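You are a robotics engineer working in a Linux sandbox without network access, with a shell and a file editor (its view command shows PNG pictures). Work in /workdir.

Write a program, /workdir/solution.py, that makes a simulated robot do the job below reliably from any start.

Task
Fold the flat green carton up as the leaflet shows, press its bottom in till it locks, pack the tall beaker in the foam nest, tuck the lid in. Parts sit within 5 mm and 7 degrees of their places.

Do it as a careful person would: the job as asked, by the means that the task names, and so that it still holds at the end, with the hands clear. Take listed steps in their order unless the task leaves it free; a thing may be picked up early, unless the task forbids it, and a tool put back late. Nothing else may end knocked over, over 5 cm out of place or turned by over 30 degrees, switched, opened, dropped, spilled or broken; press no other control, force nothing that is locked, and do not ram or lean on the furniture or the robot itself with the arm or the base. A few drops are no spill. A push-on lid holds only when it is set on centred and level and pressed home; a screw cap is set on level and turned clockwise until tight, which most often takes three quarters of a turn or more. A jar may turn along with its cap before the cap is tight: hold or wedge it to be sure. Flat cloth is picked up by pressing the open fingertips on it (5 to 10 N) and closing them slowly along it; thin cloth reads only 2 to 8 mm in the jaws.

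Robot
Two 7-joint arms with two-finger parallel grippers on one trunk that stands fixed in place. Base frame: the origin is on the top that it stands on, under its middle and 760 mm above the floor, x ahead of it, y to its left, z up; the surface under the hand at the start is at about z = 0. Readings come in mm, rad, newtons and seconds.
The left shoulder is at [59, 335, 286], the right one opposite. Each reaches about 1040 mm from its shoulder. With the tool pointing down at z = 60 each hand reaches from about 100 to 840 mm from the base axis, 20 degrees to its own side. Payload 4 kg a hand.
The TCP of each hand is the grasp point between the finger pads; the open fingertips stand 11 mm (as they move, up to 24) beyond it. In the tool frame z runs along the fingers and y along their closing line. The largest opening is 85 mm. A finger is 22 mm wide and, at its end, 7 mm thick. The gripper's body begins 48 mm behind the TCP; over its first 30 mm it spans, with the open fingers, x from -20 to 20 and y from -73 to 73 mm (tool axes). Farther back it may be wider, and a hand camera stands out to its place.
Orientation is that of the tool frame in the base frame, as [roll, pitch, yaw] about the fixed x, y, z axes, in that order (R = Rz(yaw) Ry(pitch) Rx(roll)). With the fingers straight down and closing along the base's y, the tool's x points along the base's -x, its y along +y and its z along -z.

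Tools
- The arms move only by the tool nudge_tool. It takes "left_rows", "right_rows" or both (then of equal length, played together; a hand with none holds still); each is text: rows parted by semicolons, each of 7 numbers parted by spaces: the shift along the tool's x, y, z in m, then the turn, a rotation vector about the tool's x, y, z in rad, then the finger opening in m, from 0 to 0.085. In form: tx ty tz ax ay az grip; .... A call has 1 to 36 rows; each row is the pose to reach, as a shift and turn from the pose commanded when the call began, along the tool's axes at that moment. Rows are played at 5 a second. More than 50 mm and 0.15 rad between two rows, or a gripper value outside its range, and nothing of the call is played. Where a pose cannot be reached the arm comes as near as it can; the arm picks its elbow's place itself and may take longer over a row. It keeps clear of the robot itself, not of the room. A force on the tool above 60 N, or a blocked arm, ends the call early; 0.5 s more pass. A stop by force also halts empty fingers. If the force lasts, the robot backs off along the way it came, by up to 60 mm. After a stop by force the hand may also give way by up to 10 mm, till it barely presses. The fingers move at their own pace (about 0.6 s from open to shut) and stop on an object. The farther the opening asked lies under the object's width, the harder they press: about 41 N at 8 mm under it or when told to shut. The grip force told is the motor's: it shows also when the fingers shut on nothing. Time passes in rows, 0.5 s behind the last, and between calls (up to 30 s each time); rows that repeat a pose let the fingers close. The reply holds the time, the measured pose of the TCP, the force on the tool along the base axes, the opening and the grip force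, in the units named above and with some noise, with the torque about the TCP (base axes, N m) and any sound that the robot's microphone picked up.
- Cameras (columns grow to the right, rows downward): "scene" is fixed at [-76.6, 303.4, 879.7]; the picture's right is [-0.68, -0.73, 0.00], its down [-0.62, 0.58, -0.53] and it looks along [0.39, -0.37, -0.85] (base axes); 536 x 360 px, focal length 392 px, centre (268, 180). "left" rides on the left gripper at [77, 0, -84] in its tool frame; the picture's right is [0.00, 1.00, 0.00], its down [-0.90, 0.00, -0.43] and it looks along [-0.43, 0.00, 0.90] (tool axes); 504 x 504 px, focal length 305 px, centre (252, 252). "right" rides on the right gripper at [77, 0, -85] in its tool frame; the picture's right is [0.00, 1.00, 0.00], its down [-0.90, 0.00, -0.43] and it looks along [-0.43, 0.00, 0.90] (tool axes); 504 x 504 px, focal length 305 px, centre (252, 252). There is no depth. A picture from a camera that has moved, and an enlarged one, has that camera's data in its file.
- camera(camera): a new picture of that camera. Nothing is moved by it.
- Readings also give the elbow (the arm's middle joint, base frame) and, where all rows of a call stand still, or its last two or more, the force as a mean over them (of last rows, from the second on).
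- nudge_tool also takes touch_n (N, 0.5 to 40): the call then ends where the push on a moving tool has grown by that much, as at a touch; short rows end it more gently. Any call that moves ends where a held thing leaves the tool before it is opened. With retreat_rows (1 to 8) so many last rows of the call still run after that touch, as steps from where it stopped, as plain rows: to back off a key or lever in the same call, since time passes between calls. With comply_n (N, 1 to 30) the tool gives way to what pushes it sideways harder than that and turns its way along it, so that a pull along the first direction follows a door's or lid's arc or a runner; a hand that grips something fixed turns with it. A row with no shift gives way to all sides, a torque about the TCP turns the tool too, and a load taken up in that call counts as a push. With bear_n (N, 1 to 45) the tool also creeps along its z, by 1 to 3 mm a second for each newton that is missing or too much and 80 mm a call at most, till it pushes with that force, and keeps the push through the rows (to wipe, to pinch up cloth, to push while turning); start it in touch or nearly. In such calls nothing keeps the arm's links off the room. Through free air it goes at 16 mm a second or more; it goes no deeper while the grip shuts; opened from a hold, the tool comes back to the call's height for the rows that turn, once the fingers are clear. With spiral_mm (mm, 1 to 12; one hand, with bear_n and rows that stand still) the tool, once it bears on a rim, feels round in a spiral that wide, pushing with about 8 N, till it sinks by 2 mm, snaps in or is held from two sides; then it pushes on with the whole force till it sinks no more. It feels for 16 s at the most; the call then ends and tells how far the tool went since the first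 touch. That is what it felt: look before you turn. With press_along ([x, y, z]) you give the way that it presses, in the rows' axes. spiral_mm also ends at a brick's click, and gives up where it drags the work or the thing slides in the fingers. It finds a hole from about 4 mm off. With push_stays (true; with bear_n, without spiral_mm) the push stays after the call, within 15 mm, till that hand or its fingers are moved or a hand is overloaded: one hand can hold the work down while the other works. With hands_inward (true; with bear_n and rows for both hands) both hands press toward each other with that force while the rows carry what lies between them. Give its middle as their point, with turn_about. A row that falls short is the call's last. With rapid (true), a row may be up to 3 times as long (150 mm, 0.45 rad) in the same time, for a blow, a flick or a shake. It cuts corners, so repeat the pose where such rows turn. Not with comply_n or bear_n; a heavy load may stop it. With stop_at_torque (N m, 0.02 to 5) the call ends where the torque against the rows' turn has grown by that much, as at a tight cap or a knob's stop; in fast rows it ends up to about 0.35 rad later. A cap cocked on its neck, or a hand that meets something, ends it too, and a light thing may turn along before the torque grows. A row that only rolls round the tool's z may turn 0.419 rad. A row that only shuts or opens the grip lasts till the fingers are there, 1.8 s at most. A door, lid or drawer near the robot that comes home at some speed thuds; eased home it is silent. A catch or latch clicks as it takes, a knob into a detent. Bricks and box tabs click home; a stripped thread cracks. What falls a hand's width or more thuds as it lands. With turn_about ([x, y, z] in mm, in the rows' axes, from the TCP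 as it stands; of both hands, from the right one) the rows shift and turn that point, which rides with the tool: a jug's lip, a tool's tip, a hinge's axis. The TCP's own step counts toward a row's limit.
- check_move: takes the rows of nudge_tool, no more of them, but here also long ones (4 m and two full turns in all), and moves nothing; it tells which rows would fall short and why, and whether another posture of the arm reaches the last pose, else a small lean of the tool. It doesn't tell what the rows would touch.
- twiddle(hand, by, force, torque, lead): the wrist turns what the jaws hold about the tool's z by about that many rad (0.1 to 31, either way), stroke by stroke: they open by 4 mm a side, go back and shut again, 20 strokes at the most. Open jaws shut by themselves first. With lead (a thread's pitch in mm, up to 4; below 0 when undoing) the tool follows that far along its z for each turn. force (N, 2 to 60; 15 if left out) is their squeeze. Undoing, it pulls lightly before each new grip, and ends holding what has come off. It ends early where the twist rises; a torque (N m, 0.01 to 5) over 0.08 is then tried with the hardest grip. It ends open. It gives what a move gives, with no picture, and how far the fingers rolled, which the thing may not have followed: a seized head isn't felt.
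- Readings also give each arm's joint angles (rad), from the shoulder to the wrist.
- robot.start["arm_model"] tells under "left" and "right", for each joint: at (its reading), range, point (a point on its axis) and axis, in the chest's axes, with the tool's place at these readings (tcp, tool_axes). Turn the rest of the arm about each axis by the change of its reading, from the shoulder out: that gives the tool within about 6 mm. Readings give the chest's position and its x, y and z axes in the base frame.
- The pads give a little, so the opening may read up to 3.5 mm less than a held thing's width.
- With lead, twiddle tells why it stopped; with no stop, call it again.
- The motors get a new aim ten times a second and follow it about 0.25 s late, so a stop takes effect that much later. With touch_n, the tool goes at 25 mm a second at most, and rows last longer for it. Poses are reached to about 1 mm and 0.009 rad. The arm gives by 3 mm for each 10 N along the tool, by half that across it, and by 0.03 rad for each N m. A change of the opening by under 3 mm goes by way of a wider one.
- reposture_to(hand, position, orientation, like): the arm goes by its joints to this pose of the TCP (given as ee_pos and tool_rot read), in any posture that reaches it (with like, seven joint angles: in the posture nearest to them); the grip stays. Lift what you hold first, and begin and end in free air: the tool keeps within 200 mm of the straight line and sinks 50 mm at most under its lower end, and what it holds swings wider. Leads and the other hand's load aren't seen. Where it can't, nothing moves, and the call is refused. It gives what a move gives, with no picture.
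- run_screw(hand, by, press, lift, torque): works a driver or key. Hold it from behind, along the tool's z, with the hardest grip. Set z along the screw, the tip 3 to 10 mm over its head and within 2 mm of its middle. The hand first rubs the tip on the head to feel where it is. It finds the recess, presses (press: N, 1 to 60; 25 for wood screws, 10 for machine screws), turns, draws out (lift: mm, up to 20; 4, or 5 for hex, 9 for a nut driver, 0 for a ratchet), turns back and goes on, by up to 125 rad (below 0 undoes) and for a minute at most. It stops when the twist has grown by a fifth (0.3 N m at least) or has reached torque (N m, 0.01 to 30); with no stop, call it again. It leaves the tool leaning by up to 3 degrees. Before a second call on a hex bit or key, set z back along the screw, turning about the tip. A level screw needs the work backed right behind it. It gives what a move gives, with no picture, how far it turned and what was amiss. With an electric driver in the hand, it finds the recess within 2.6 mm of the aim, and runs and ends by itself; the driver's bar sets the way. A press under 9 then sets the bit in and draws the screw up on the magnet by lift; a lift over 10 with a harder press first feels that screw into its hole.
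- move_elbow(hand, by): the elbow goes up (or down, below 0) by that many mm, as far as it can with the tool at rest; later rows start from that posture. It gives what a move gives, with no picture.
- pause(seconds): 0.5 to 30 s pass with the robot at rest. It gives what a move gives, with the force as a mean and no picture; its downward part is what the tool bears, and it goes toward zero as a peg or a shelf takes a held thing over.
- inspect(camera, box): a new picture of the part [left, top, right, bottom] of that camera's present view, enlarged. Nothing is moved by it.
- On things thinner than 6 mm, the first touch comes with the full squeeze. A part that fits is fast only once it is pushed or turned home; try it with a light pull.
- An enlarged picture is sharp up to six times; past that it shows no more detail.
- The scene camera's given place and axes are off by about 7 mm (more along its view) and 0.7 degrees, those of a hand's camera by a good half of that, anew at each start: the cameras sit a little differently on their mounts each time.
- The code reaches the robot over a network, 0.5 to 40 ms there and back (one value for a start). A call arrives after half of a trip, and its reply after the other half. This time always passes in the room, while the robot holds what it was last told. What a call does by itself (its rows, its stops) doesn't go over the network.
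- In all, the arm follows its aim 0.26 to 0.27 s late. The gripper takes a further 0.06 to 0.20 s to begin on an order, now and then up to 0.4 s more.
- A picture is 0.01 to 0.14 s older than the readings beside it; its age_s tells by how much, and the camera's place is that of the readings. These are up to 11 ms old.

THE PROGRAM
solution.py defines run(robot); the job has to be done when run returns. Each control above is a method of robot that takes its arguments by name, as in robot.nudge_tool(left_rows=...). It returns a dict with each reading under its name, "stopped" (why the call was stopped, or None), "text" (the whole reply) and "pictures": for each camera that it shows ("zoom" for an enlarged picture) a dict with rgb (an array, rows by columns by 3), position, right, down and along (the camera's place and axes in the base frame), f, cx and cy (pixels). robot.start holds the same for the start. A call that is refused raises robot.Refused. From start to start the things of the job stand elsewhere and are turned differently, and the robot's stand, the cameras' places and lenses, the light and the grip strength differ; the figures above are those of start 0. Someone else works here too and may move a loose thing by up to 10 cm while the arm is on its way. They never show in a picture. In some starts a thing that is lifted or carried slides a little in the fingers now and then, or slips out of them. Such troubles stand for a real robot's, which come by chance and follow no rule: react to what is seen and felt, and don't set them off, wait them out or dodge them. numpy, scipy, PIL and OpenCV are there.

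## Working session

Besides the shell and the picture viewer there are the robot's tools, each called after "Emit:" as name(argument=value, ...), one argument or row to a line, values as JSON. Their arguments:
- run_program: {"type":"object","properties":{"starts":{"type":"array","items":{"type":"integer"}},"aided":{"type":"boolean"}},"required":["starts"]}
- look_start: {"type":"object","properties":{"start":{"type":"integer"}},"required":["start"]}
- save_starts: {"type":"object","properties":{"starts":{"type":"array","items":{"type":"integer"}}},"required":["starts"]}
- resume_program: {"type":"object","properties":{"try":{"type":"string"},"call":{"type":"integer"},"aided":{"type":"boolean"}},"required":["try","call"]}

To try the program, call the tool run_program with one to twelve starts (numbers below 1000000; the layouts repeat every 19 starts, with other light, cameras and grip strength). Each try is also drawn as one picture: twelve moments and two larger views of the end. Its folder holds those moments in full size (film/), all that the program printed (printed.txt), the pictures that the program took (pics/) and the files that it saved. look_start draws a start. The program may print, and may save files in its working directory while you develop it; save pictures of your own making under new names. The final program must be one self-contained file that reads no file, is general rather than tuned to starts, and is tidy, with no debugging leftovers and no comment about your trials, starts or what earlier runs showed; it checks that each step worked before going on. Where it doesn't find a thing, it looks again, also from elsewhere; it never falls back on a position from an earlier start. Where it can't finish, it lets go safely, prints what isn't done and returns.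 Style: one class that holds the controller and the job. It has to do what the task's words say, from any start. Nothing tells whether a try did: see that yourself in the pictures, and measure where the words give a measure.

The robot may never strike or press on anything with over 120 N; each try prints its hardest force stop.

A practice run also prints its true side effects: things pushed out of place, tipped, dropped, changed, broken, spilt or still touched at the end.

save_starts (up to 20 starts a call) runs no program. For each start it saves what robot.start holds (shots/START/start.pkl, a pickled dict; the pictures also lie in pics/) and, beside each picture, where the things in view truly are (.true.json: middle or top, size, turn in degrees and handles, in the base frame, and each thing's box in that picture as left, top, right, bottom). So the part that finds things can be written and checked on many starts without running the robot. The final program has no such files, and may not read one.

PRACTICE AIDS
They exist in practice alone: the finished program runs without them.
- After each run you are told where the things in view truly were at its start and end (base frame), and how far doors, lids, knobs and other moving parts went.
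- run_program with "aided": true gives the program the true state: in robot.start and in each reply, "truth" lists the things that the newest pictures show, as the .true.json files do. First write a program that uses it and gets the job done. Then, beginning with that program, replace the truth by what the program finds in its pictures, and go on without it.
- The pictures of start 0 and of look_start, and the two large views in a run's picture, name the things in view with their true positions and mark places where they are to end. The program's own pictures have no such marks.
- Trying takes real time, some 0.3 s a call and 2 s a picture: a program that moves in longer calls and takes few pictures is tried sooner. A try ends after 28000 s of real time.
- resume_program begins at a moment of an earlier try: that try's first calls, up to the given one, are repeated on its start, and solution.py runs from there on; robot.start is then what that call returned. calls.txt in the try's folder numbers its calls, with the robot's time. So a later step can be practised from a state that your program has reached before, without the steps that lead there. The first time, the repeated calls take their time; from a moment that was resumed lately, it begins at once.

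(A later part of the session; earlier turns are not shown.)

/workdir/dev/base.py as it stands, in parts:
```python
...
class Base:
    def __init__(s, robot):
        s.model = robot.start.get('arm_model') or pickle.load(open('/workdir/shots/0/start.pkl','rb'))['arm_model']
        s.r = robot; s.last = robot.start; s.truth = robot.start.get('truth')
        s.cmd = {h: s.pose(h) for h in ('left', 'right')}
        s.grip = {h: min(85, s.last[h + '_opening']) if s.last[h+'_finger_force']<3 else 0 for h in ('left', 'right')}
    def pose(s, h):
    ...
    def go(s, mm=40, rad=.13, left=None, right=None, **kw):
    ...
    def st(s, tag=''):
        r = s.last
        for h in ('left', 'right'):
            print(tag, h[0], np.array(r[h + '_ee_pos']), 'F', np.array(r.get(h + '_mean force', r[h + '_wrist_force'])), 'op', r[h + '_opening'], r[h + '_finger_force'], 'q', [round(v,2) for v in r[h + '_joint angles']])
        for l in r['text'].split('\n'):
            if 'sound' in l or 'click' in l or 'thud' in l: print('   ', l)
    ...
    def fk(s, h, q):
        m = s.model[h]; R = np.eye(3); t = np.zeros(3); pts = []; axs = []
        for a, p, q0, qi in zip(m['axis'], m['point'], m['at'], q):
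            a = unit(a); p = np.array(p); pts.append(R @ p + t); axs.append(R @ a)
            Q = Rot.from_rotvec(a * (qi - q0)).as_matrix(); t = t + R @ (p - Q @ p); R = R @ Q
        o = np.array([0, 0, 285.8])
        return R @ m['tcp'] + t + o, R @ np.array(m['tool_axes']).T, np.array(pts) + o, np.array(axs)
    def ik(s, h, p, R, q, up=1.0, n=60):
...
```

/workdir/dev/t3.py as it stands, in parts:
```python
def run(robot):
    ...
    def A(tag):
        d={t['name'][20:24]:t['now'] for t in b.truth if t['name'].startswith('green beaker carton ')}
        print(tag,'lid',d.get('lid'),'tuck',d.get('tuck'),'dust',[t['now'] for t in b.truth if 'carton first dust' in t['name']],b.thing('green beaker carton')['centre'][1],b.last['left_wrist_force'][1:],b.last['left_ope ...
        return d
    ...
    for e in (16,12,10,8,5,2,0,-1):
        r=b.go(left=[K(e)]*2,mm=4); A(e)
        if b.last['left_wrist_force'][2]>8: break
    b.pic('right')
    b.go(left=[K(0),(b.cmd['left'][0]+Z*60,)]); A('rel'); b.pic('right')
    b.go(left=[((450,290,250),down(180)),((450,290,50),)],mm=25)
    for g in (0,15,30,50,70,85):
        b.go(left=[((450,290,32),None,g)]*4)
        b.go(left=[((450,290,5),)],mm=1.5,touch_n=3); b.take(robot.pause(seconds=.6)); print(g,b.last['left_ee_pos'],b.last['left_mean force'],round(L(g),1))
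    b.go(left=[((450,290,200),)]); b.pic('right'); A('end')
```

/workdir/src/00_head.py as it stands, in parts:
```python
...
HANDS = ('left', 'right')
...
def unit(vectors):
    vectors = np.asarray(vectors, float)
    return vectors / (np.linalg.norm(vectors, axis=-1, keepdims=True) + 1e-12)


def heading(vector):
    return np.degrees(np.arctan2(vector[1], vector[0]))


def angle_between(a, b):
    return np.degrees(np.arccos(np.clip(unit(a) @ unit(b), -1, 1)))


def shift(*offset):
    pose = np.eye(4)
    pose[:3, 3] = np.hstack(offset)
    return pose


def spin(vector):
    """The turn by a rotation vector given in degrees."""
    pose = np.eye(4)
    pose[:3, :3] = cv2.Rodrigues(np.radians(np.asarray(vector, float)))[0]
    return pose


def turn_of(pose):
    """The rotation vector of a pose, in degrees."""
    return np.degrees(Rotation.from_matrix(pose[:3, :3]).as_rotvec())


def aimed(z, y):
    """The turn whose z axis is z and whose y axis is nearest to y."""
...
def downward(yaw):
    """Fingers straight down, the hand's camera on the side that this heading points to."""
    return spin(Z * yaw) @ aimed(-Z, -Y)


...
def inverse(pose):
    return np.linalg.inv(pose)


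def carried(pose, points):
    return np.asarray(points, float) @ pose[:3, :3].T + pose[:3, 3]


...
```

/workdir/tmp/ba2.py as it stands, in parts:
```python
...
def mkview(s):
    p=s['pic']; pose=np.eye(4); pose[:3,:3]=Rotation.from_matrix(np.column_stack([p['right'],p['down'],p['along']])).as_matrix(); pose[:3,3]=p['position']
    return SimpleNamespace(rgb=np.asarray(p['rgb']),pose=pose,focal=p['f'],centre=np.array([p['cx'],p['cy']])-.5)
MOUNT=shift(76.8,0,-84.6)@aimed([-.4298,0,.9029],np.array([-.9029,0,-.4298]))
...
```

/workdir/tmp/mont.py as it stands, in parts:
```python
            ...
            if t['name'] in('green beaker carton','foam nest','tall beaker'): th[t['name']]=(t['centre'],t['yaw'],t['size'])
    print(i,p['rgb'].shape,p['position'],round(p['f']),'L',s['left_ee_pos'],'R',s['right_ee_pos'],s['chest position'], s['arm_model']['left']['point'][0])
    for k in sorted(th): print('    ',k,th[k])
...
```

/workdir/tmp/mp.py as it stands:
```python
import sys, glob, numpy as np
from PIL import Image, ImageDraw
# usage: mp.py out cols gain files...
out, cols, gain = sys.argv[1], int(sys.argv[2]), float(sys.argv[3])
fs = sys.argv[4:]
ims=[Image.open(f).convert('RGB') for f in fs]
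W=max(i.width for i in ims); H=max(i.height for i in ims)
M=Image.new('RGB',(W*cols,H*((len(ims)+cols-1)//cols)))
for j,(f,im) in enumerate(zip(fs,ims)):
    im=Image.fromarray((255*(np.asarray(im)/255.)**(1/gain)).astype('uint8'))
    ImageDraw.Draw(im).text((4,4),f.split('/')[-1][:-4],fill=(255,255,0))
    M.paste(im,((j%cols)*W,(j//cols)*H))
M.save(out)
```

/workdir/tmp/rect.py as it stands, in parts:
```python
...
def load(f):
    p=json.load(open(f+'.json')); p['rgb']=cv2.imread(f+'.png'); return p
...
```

```bash
cd /workdir; python3 - <<'EOF'
exec(open('tmp/ba2.py').read().split("if __name__")[0])
import glob
M=[]
for f in glob.glob('runs/030_start*'):
    for s in pickle.load(open(f+'/shots.pkl','rb')):
        T=np.eye(4); T[:3,3],T[:3,:3]=s['tool']; m=inverse(MOUNT)@inverse(T)@mkview(s).pose; M.append(np.r_[m[:3,3],turn_of(m)])
M=np.array(M); np.set_printoptions(precision=3); print(M.mean(0),M.std(0)); print(M[:8])
M=[]
for k in range(19):
    s=pickle.load(open(f'shots/{k}/start.pkl','rb'))
    for h in HANDS:
        T=shift(s[h+'_ee_pos']); T[:3,:3]=Rotation.from_euler('xyz',s[h+'_tool_rot']).as_matrix()
        m=inverse(MOUNT)@inverse(T)@mkview(dict(pic=s['pictures'][h])).pose; M.append(np.r_[m[:3,3],turn_of(m)])
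M=np.array(M); print(M.mean(0),M.std(0))
import json
for f in sorted(glob.glob('runs/004_start0/pics/*.json'))[:12]:
    j=json.load(open(f)); print(f[-16:],{k:j[k] for k in j if k in('position','along','pos','age_s')} or j)
EOF
```

```text
[ 0.027 -0.004  0.106 -0.029  0.007 -0.022] [0.171 0.198 0.428 0.046 0.043 0.046]
[[-0.072  0.091 -0.067 -0.114  0.002 -0.017]
 [-0.193 -0.028  0.13  -0.005  0.031 -0.087]
 [-0.13  -0.231 -0.419 -0.071  0.007 -0.016]
 [-0.048  0.187  0.412 -0.044  0.062  0.015]
 [ 0.03   0.056 -0.196 -0.05   0.011  0.018]
 [ 0.17   0.175  0.173  0.026 -0.018  0.013]
 [ 0.105 -0.116 -0.269  0.005  0.006 -0.047]
 [ 0.285 -0.305  0.359 -0.034 -0.018  0.042]]
[ 0.03  -0.066  0.026 -0.052 -0.001  0.033] [0.226 0.26  0.69  0.053 0.066 0.054]
cs/000_left.json {'position': [429.5, 197.8, 328.5], 'along': [0.432, 0.0013, -0.902], 'age_s': 0.045}
s/000_right.json {'position': [420.5, -218.9, 344.9], 'along': [0.4319, 0.0009, -0.902], 'age_s': 0.02}
s/000_scene.json {'position': [-76.6, 303.4, 879.7], 'along': [0.3886, -0.3652, -0.8459], 'age_s': 0.04}
cs/002_left.json {'position': [256.8, 130.3, 331.9], 'along': [-0.0026, 0.0024, -1.0], 'age_s': 0.033}
cs/003_zoom.json {'position': [256.8, 130.3, 331.9], 'along': [-0.0026, 0.0024, -1.0], 'age_s': 0.033}
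cs/004_zoom.json {'position': [256.9, 130.3, 332.0], 'along': [-0.0027, 0.0023, -1.0], 'age_s': 0.043}
cs/005_zoom.json {'position': [256.9, 130.4, 332.0], 'along': [-0.0029, 0.0022, -1.0], 'age_s': 0.02}
cs/006_zoom.json {'position': [256.9, 130.4, 332.0], 'along': [-0.0029, 0.0022, -1.0], 'age_s': 0.02}
s/011_right.json {'position': [242.4, -258.2, 325.9], 'along': [0.821, 0.0009, -0.571], 'age_s': 0.014}
cs/012_zoom.json {'position': [242.4, -258.2, 325.9], 'along': [0.821, 0.0009, -0.5711], 'age_s': 0.024}
cs/013_zoom.json {'position': [242.4, -258.2, 325.9], 'along': [0.821, 0.0009, -0.5711], 'age_s': 0.024}
cs/014_zoom.json {'position': [242.3, -258.2, 325.8], 'along': [0.8209, 0.0008, -0.5712], 'age_s': 0.044}
```

```bash
cd /workdir
cat > src/10_motion.py <<'EOF'


class Setback(Exception):
    """A step did not work; the job looks at what there is and carries on from there."""


class Packer:
    """Controller and job."""

    MOUNT = shift(76.8, 0, -84.6) @ aimed([-0.4298, 0, 0.9029], np.array([-0.9029, 0, -0.4298]))
    CRUISE = 300
    PARK = {'left': shift(380, 400, 400) @ downward(0), 'right': shift(340, -470, 400) @ downward(-20)}
    HULL = np.array([[0, 0, -20, 14], [0, 0, -65, 36], [0, 0, -120, 42], [0, 0, -190, 50], [0, 0, -260, 55],
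                     [0, 0, -320, 60], [80, 0, -95, 26]], float)

    def __init__(self, robot):
        self.robot = robot
        self.reading = robot.start
        self.arms = robot.start['arm_model']
        self.chest = np.array(robot.start['chest position'], float)
        self.aim = {hand: self.measured(hand) for hand in HANDS}
        self.grip = {hand: 85.0 for hand in HANDS}
        self.correction = {hand: np.eye(4) for hand in HANDS}
        self.table_colour = {}
        self.carton = self.nest = self.beaker = None
        self.done = []

    # ------------------------------------------------------------------ readings and rows

    def measured(self, hand):
        pose = shift(self.reading[hand + '_ee_pos'])
        pose[:3, :3] = Rotation.from_euler('xyz', self.reading[hand + '_tool_rot']).as_matrix()
        return pose

    def joints(self, hand):
        return np.array(self.reading[hand + '_joint angles'], float)

    def opening(self, hand):
        return self.reading[hand + '_opening']

    def force(self, hand):
        return np.array(self.reading.get(hand + '_mean force', self.reading[hand + '_wrist_force']), float)

    def settle(self, seconds=0.5):
        """Lets the arms come to rest and takes where they are as what they were told."""
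        self.reading = self.robot.pause(seconds=seconds)
        for hand in HANDS:
            if np.linalg.norm(self.force(hand)) < 3:
                self.aim[hand] = self.measured(hand)

    @staticmethod
    def between(start, goal, speed, turn):
        """Evenly spaced poses from start (left out) to goal, at most speed mm and turn degrees apart."""
        way, vector = goal[:3, 3] - start[:3, 3], turn_of(inverse(start) @ goal)
        count = max(1, int(np.ceil(max(np.linalg.norm(way) / speed, np.linalg.norm(vector) / turn) - 1e-6)))
        return [shift(way * part) @ start @ spin(vector * part) for part in np.arange(1, count + 1) / count]

    def rows(self, hand, steps, speed, turn):
        """A step is a pose, an opening or a pair of both."""
        pose, grip, rows = self.aim[hand], self.grip[hand], []
        for step in steps:
            goal, grip = step if isinstance(step, tuple) else (pose, step) if np.isscalar(step) else (step, grip)
            rows += [(stop, grip) for stop in self.between(pose, goal, speed, turn)]
            pose = goal
        return rows

    def play(self, steps, speed=45, turn=8.2, **options):
        """Moves the hands through their steps together. Returns why that was stopped, or None."""
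        rows = {hand: self.rows(hand, own, speed, turn) for hand, own in steps.items()}
        count = max(map(len, rows.values()))
        rows = {hand: own + own[-1:] * (count - len(own)) for hand, own in rows.items()}
        while count:
            changes = {hand: [inverse(self.aim[hand]) @ pose for pose, _ in own[:36]] for hand, own in rows.items()}
            size = min(next((k for k, change in enumerate(own) if np.trace(change) < 0.12), len(own))
                       for own in changes.values())
            texts = {hand + '_rows': '; '.join(
                ' '.join('%.5f' % value for value in (*change[:3, 3] / 1000, *np.radians(turn_of(change)), grip / 1000))
                for change, (_, grip) in zip(changes[hand][:size], own)) for hand, own in rows.items()}
            self.reading = self.robot.nudge_tool(**texts, **options)
            for hand, own in rows.items():
                self.aim[hand], self.grip[hand] = own[size - 1]
                del own[:size]
            count -= size
            why = self.reading['stopped']
            if not why and any(np.linalg.norm((self.measured(h) - self.aim[h])[:3, 3]) > 15 for h in rows):
                why = 'a row fell short'
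            if why:
                self.reading = self.robot.pause(seconds=0.5)
                for hand in rows:
                    self.aim[hand] = self.measured(hand)
                    if self.reading[hand + '_finger_force'] < 3:
                        self.grip[hand] = float(np.clip(self.opening(hand), 0, 85))
                return why
        return None

    def move(self, hand, *steps, **options):
        """A move that is meant to run to its end."""
        why = self.play({hand: steps}, **options)
        if why:
            raise Setback('the %s hand was stopped: %s' % (hand, why))

    def feel(self, hand, *steps, limit, speed=5, **options):
        """A slow move that ends at a touch of limit newtons. Tells whether there was one."""
        why = self.play({hand: steps}, speed=speed, touch_n=limit, **options)
        if why and 'force' not in why:
            raise Setback('the %s hand was stopped: %s' % (hand, why))
        return bool(why)

    def arrive(self, hand, pose, **options):
        """Goes to a pose and takes out what is left of the error there."""
        self.move(hand, pose, pose, **options)
        self.settle()
        self.move(hand, pose)

    # ------------------------------------------------------------------ planning

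    def chain(self, hand, joints):
        """The tool's pose and the joints' points and axes."""
        arm, pose, points, axes = self.arms[hand], shift(self.chest), [], []
        for axis, point, zero, angle in zip(arm['axis'], arm['point'], arm['at'], joints):
            points.append(pose[:3, :3] @ point + pose[:3, 3])
            axes.append(pose[:3, :3] @ axis)
            link = spin(np.multiply(axis, np.degrees(angle - zero)))
            link[:3, 3] = point - link[:3, :3] @ point
            pose = pose @ link
        tool = shift(arm['tcp'])
        tool[:3, :3] = np.transpose(arm['tool_axes'])
        return pose @ tool, np.array(points), np.array(axes)

    def joint_step(self, hand, joints, goal, rise=0.0):
        """The least change of the joints towards a pose, raising the elbow too, and the error before it."""
        tool, points, axes = self.chain(hand, joints)
        error = np.r_[(goal - tool)[:3, 3] / 300, np.radians(turn_of(goal @ inverse(tool)))]
        jacobian = np.vstack([np.cross(axes, tool[:3, 3] - points).T / 300, axes.T])
        solver = jacobian.T @ np.linalg.inv(jacobian @ jacobian.T + 1e-3 * np.eye(6))
        lift = np.r_[np.cross(axes[:3], points[3] - points[:3])[:, 2] / 300 * rise, np.zeros(4)]
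        step = solver @ error + lift - solver @ jacobian @ lift
        return step * min(1, 0.4 / (abs(step).max() + 1e-9)), np.linalg.norm(error) * 300

    def margin(self, hand, joints):
        """How far the joints are from their limits, and the elbow from straight, in radians."""
        low, high = np.transpose(self.arms[hand]['range'])
        return min((joints - low).min(), (high - joints).min(), joints[3] - 0.3)

    def posture(self, hand, pose):
        """Joints that reach a pose with the elbow up, and their margin (below 0 if none do)."""
        wrist = carried(pose, -309 * Z) - self.shoulder(hand)
        joints = np.array([np.radians(heading(wrist)) * (-1 if hand == 'left' else 1), 0.5, 0, 1.6, 0, 1.2, 0])
        for count in range(36):
            step, error = self.joint_step(hand, joints, pose, rise=0.6 * (count < 30))
            joints = (joints + step + np.pi) % (2 * np.pi) - np.pi
        return joints, self.margin(hand, joints) - error / 20

    def shoulder(self, hand):
        return self.chest + self.arms[hand]['point'][1]

    def follow(self, hand, joints, poses):
        """The joints after these poses, as the controller would move them, and the least margin on the way."""
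        worst = np.inf
        for pose in poses:
            for _ in range(3):
                step, error = self.joint_step(hand, joints, pose)
                joints = joints + step
            worst = min(worst, self.margin(hand, joints) - error / 50)
        return joints, worst

    def raise_elbow(self, hand):
        """Turns the elbow back to the top if it has swung out."""
        _, points, _ = self.chain(hand, self.joints(hand))
        line = unit(points[5] - points[1])
        out, top = (way - line * (way @ line) for way in (points[3] - points[1], Z))
        if angle_between(out, top) > 20:
            self.reading = self.robot.move_elbow(hand=hand, by=300)

    def route(self, hand, goal, height):
        """Poses up to a height, across and down to the goal, rolling the way that the wrist can go."""
        start = self.aim[hand]
        first, last = (shift(Z * max(0, height - pose[2, 3])) @ pose for pose in (start, goal))
        change = inverse(first) @ last
        swing = unit(np.cross(Z, change[:3, 2])) * angle_between(Z, change[:3, 2])
        roll = turn_of(spin(-swing) @ change)[2]
        routes = []
        for twist in (roll, roll - 360 * np.sign(roll)):
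            way = (last - first)[:3, 3]
            count = int(max(np.linalg.norm(way) / 44, np.hypot(twist, np.linalg.norm(swing)) / 7.5)) + 1
            poses = [shift(way * part) @ first @ spin(swing * part) @ spin(Z * twist * part)
                     for part in np.arange(1, count + 1) / count]
            poses = self.between(start, first, 44, 8) * (first[2, 3] > start[2, 3]) + poses
            poses += self.between(last, goal, 35, 8) * (last[2, 3] > goal[2, 3])
            routes.append((self.follow(hand, self.joints(hand), poses)[1], poses))
            if routes[0][0] > 0.1:
                break
        margin, poses = max(routes, key=lambda route: route[0])
        return (poses if margin > 0.02 else None), first, last

    def travel(self, hand, goal, grip=None, height=CRUISE):
        """Takes a hand to a pose through the free air above the work."""
        poses, first, last = self.route(hand, goal, height)
        if poses is None:
            self.move(hand, first)
            self.raise_elbow(hand)
            poses, first, last = self.route(hand, goal, height)
        if poses is None:
            self.reading = self.robot.reposture_to(
                hand=hand, position=last[:3, 3].tolist(),
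                orientation=Rotation.from_matrix(last[:3, :3]).as_euler('xyz').tolist(),
                like=np.clip(self.posture(hand, last)[0], -3.04, 3.04).tolist())
            self.settle()
            poses = [last, goal]
        self.move(hand, *poses[:-1], (poses[-1], self.grip[hand] if grip is None else grip), turn=8.5)
        self.raise_elbow(hand)

    def clearance(self, pose, opening, ignore=()):
        """The least gap between a hand at this pose and the table, the room and the things of the job."""
        knuckles = [[0, side * (opening / 3 + 24), -50, 20] for side in (-1, 1)]
        hull = np.vstack([self.HULL, knuckles])
        points, radii = carried(pose, hull[:, :3]), hull[:, 3]
        x, y, z = points.T
        gaps = [z, 570 - y, np.maximum(0.9 * (470 + 0.45 * z - x), z - 285), np.hypot(x, y) - 50]
        for name, (centre, radius, top) in self.obstacles().items():
            if name not in ignore:
                aside = np.hypot(x - centre[0], y - centre[1]) - radius
                gaps.append(np.where((aside > 0) & (z > top), np.hypot(aside, z - top), np.maximum(aside, z - top)))
        return (np.array(gaps) - radii).min()

    def obstacles(self):
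        """Upright cylinders round the things of the job: middle, radius and top."""
        found = {}
        if self.nest is not None:
            found['nest'] = (self.nest[:3, 3], 62, self.nest[2, 3] + 26)
        if self.beaker is not None:
            found['beaker'] = (self.beaker[:3, 3], 30, self.beaker[2, 3] + 46)
        if self.carton is not None and self.carton.pose[2, 1] > 0.9:
            found['box'] = (carried(self.carton.pose, -49.5 * Z), 68, 165)
            found['lid'] = (carried(self.carton.pose, -99 * Z), 40, 240)
        return found

    def choose(self, hand, options, opening, ignore=()):
        """Of (cost, pose, data) the cheapest that the arm reaches, with gaps and joint margins counted in."""
        rated = sorted(((cost + 2 * max(0, 25 - self.clearance(pose, opening, ignore)), pose, data)
                        for cost, pose, data in options if self.in_reach(hand, pose)), key=lambda option: option[0])
        best = None
        for cost, pose, data in rated:
            if best and cost > best[0]:
                break
            margin = self.posture(hand, pose)[1]
            cost += 300 * max(0, 0.2 - margin)
            if margin > 0.02 and (best is None or cost < best[0]):
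                best = (cost, pose, data)
        if best is None:
            raise Setback('the %s arm finds no way to reach there' % hand)
        return best[1:]

    def in_reach(self, hand, pose):
        return 280 < np.linalg.norm(carried(pose, -309 * Z) - self.shoulder(hand)) < 715

    def viewpoint(self, target, along, right, distance, above=14):
        """The tool's pose that shows the target so many degrees above the picture's middle."""
        along = unit(along)
        camera = shift(target - along * distance) @ aimed(along, np.cross(along, right)) @ spin(-above * X)
        return camera @ inverse(self.MOUNT)
EOF
python3 - <<'EOF'
import pickle
s=pickle.load(open('/workdir/shots/0/start.pkl','rb')); print([k for k in s]); print(s['arm_model']['left']['point'],s['arm_model']['right']['point'], s['arm_model']['left']['axis'])
EOF
```

```text
['stopped', 'text', 't', 'left_ee_pos', 'left_tool_rot', 'left_wrist_force', 'left_moment', 'left_opening', 'left_finger_force', 'left_joint angles', 'left_elbow', 'right_ee_pos', 'right_tool_rot', 'right_wrist_force', 'right_moment', 'right_opening', 'right_finger_force', 'right_joint angles', 'right_elbow', 'chest position', 'chest axes', 'pictures', 'arm_model']
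[[60.0, 330.0, -128.3], [59.2, 335.3, 0.0], [161.1, 357.5, 182.8], [261.3, 368.0, 367.7], [422.8, 253.6, 302.0], [506.1, 198.0, 267.6], [506.1, 197.9, 100.1]] [[60.0, -330.0, -128.3], [58.0, -335.0, 0.0], [162.7, -383.2, 176.1], [266.8, -420.8, 355.2], [418.7, -285.6, 309.2], [497.4, -219.1, 284.3], [497.2, -219.0, 116.8]] [[0.0, 0.0, -1.0], [-0.1527, 0.9883, 0.0], [0.4892, 0.0756, 0.8689], [0.4309, 0.8452, -0.3161], [0.788, -0.5231, -0.3247], [0.5531, 0.8331, 0.0001], [0.0001, 0.0001, -1.0]]
```

```bash
cd /workdir; cut -c1-200 runs/014_start0/printed.txt | head -12; echo; cut -c1-220 runs/011_start0/printed.txt; ls runs/011_start0/pics/*right.png runs/014_start0/pics/*right.png; python3 tmp/mp.py tmp/m.png 3 1.4 $(ls runs/011_start0/pics/*right.png | tail -3)
```

```text
[391.  34. 344.]
[ 0.   0.9 -0.5]
     t 26.5 wall 11.7 {'first hooked': -4.8, 'lid': -1.7, 'notched': 21.6} [([486.0, 33.0, 322.0], -180.0, 1)]
    in t 28.4 wall 11.7 {'first hooked': -4.8, 'lid': -1.7, 'notched': 21.7} [([486.0, 33.0, 322.0], -180.0, 1)]
    level t 30.2 wall 14.5 {'first dust': -21.5, 'first hooked': -1.6, 'lid': -10.8, 'notched': 21.6} [([486.0, 35.0, 318.0], -179.0, 1)]
    deep t 32.1 wall 27.6 {'first dust': -31.8, 'lid': 7.2, 'notched': 25.7} [([483.0, 48.0, 298.0], -177.0, 4)]
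 l [350.7 153.3 340.6] F [-1.6 11.8  0.4] op 26.4 38.0 q [-0.48, 0.0, -0.71, 1.81, -0.36, 1.26, 1.42]
 r [421.2  13.3 342.9] F [  2.  -11.9  -0.4] op 3.1 7.0 q [-0.32, 0.69, -0.58, 2.13, -1.58, 1.18, -1.94]
    0 t 33.6 wall 41.0 {'first dust': -26.6, 'lid': -2.9, 'notched': 28.6} [([460.0, 37.0, 281.0], 179.0, 3)]
      [4.2, -2.5, 2.8] [-4.8, 3.3, -2.9] [392.3, 17.6, 345.2] [386.  36. 346.]
STOP stopped in row 4 (right hand): the held thing left the tool; the commanded pose is now the measured one
    25 t 34.8 wall 55.6 {'first dust': -22.2, 'lid': -2.7, 'notched': 26.5} [([447.0, 38.0, 264.0], -180.0, 2)]

 l [350.2 148.8 340.9] F [ 0.4 -0.2 -0.8] op 26.2 38.4 q [-0.47, 0.01, -0.72, 1.8, -0.34, 1.26, 1.41]
 r [ 392.7 -231.7  339.2] F [-0.8 -0.6 -0.2] op 30.4 0.0 q [-0.78, 0.68, -0.3, 2.03, -1.01, 1.66, -2.06]
     t 25.4 wall 11.6 {'first hooked': -4.7, 'lid': -1.7, 'notched': 21.5} [([486.0, 33.0, 321.0], -180.0, 1)]
     t 25.4 wall 11.6 {'first hooked': -4.7, 'lid': -1.7, 'notched': 21.5} [([486.0, 33.0, 321.0], -180.0, 1)]
(array([391.,  34., 344.]), array([[-1.,  0.,  0.],
       [-0., -1., -0.],
       [ 0., -0.,  1.]]))
     t 27.8 wall 17.6 {'first dust': 7.4, 'first hooked': -4.1, 'lid': -3.3, 'notched': 28.8} [([483.0, 37.0, 311.0], -180.0, 6)]
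     t 29.1 wall 29.9 {'first dust': 9.3, 'first hooked': -1.3, 'lid': -2.8, 'notched': 30.2} [([475.0, 40.0, 292.0], -180.0, 7)]
     t 31.1 wall 33.5 {'first dust': 6.8, 'first hooked': -1.3, 'lid': -2.5, 'notched': 27.0} [([472.0, 37.0, 290.0], -180.0, 4)]
    50 t 32.2 wall 35.8 {'first dust': 3.7, 'first hooked': -1.3, 'lid': -3.1, 'notched': 27.7} [([470.0, 38.0, 286.0], -180.0, 5)]
    40 t 33.1 wall 37.4 {'first dust': 4.3, 'first hooked': -1.3, 'lid': -3.0, 'notched': 27.1} [([468.0, 38.0, 284.0], -180.0, 4)]
    30 t 34.0 wall 39.3 {'first dust': 3.9, 'first hooked': -1.3, 'lid': -3.1, 'notched': 27.5} [([466.0, 38.0, 281.0], -180.0, 4)]
    24 t 35.0 wall 41.0 {'first dust': 3.9, 'first hooked': -1.3, 'lid': -3.0, 'notched': 27.3} [([464.0, 38.0, 279.0], -180.0, 4)]
    0 t 36.3 wall 49.9 {'first dust': -3.2, 'first hooked': -1.3, 'lid': -2.9, 'notched': 27.4} [([454.0, 39.0, 268.0], -180.0, 4)]
    15 t 37.4 wall 55.4 {'first dust': -15.9, 'first hooked': -1.2, 'lid': -2.9, 'notched': 27.6} [([447.0, 39.0, 262.0], -180.0, 4)]
    25 t 38.4 wall 62.9 {'first dust': -17.0, 'first hooked': -1.2, 'lid': -3.1, 'notched': 26.8} [([436.0, 39.0, 256.0], -180.0, 4)]
    30 t 39.1 wall 68.8 {'first dust': -13.5, 'first hooked': -1.2, 'lid': -3.4, 'notched': 27.4} [([427.0, 40.0, 252.0], -180.0, 4)]
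    33 t 39.8 wall 73.7 {'first dust': -11.0, 'first hooked': -1.2, 'lid': -3.5, 'notched': 27.5} [([419.0, 40.0, 249.0], -180.0, 4)]
     t 41.4 wall 74.7 {'first dust': -12.3, 'first hooked': -1.2, 'lid': -2.4, 'notched': 24.0} [([416.0, 36.0, 249.0], -180.0, 2)]
 l [350.  149.  339.9] F [-0.2  0.5 -1.6] op 26.2 38.4 q [-0.47, 0.01, -0.72, 1.8, -0.35, 1.26, 1.41]
 r [359.3   8.4 343.9] F [ 0.1 -0.6  1.3] op 0.8 33.3 q [-0.31, 0.65, -0.54, 2.31, -1.63, 1.25, -1.8]
[0. 1. 1.]
runs/011_start0/pics/023_right.png
runs/011_start0/pics/026_right.png
runs/011_start0/pics/042_right.png
runs/014_start0/pics/022_right.png
runs/014_start0/pics/025_right.png
```

View /workdir/tmp/m.png

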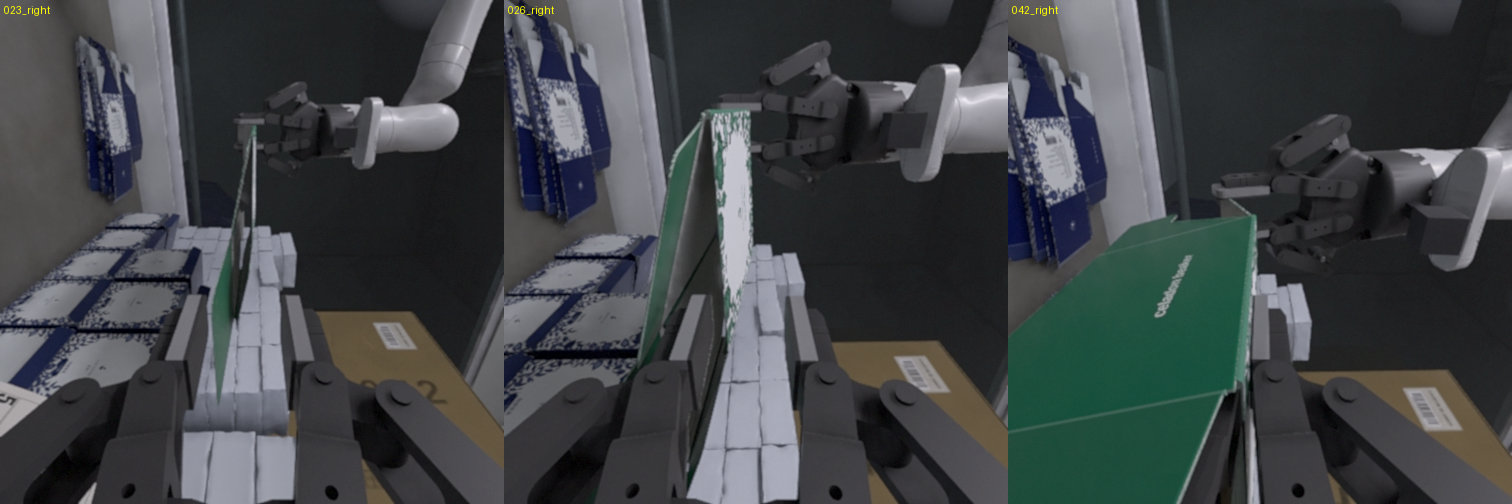

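```bash
cd /workdir && ls -la . src dev tmp | head -120
```

```text
.:
total 56
drwxr-xr-x  9 agent agent 4096 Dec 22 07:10 .
drwxr-xr-x 22 root  root  4096 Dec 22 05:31 ..
drwxr-xr-x  2 agent agent 4096 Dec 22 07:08 dev
drwxr-xr-x  2 agent agent 4096 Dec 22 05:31 pics
drwxr-xr-x 33 agent agent 4096 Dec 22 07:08 runs
drwxr-xr-x 21 agent agent 4096 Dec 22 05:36 shots
-rw-r--r--  1 agent agent 9828 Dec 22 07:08 solution.py
drwxr-xr-x  2 agent agent 4096 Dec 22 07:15 src
drwxr-xr-x  3 agent agent 4096 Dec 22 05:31 start0
drwxr-xr-x  2 agent agent 4096 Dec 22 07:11 tmp

dev:
total 36
drwxr-xr-x 2 agent agent 4096 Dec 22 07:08 .
drwxr-xr-x 9 agent agent 4096 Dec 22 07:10 ..
-rw-r--r-- 1 agent agent 8975 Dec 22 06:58 base.py
-rw-r--r-- 1 agent agent  796 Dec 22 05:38 t1.py
-rw-r--r-- 1 agent agent  879 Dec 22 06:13 t2.py
-rw-r--r-- 1 agent agent 1844 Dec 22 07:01 t3.py
-rw-r--r-- 1 agent agent  853 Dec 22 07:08 t4.py

src:
total 28
drwxr-xr-x 2 agent agent  4096 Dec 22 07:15 .
drwxr-xr-x 9 agent agent  4096 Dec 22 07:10 ..
-rw-r--r-- 1 agent agent  3756 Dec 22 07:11 00_head.py
-rw-r--r-- 1 agent agent 13520 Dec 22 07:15 10_motion.py

tmp:
total 9032
drwxr-xr-x 2 agent agent    4096 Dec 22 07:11 .
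drwxr-xr-x 9 agent agent    4096 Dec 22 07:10 ..
-rw-r--r-- 1 agent agent 1201872 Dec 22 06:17 a.png
-rw-r--r-- 1 agent agent 1677818 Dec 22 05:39 b.png
-rw-r--r-- 1 agent agent    3096 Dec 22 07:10 ba.py
-rw-r--r-- 1 agent agent    3997 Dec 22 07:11 ba2.py
-rw-r--r-- 1 agent agent    1662 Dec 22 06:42 lay.py
-rw-r--r-- 1 agent agent  943486 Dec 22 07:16 m.png
-rw-r--r-- 1 agent agent 1699838 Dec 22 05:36 m0.png
-rw-r--r-- 1 agent agent 1711337 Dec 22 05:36 m12.png
-rw-r--r-- 1 agent agent  272762 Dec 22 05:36 m18.png
-rw-r--r-- 1 agent agent 1689411 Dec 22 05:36 m6.png
-rw-r--r-- 1 agent agent     903 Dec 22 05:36 mont.py
-rw-r--r-- 1 agent agent     593 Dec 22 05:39 mp.py
-rw-r--r-- 1 agent agent    1414 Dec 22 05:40 rect.py
-rw-r--r-- 1 agent agent     160 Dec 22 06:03 s.py
-rw-r--r-- 1 agent agent     895 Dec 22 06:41 s1.py
```

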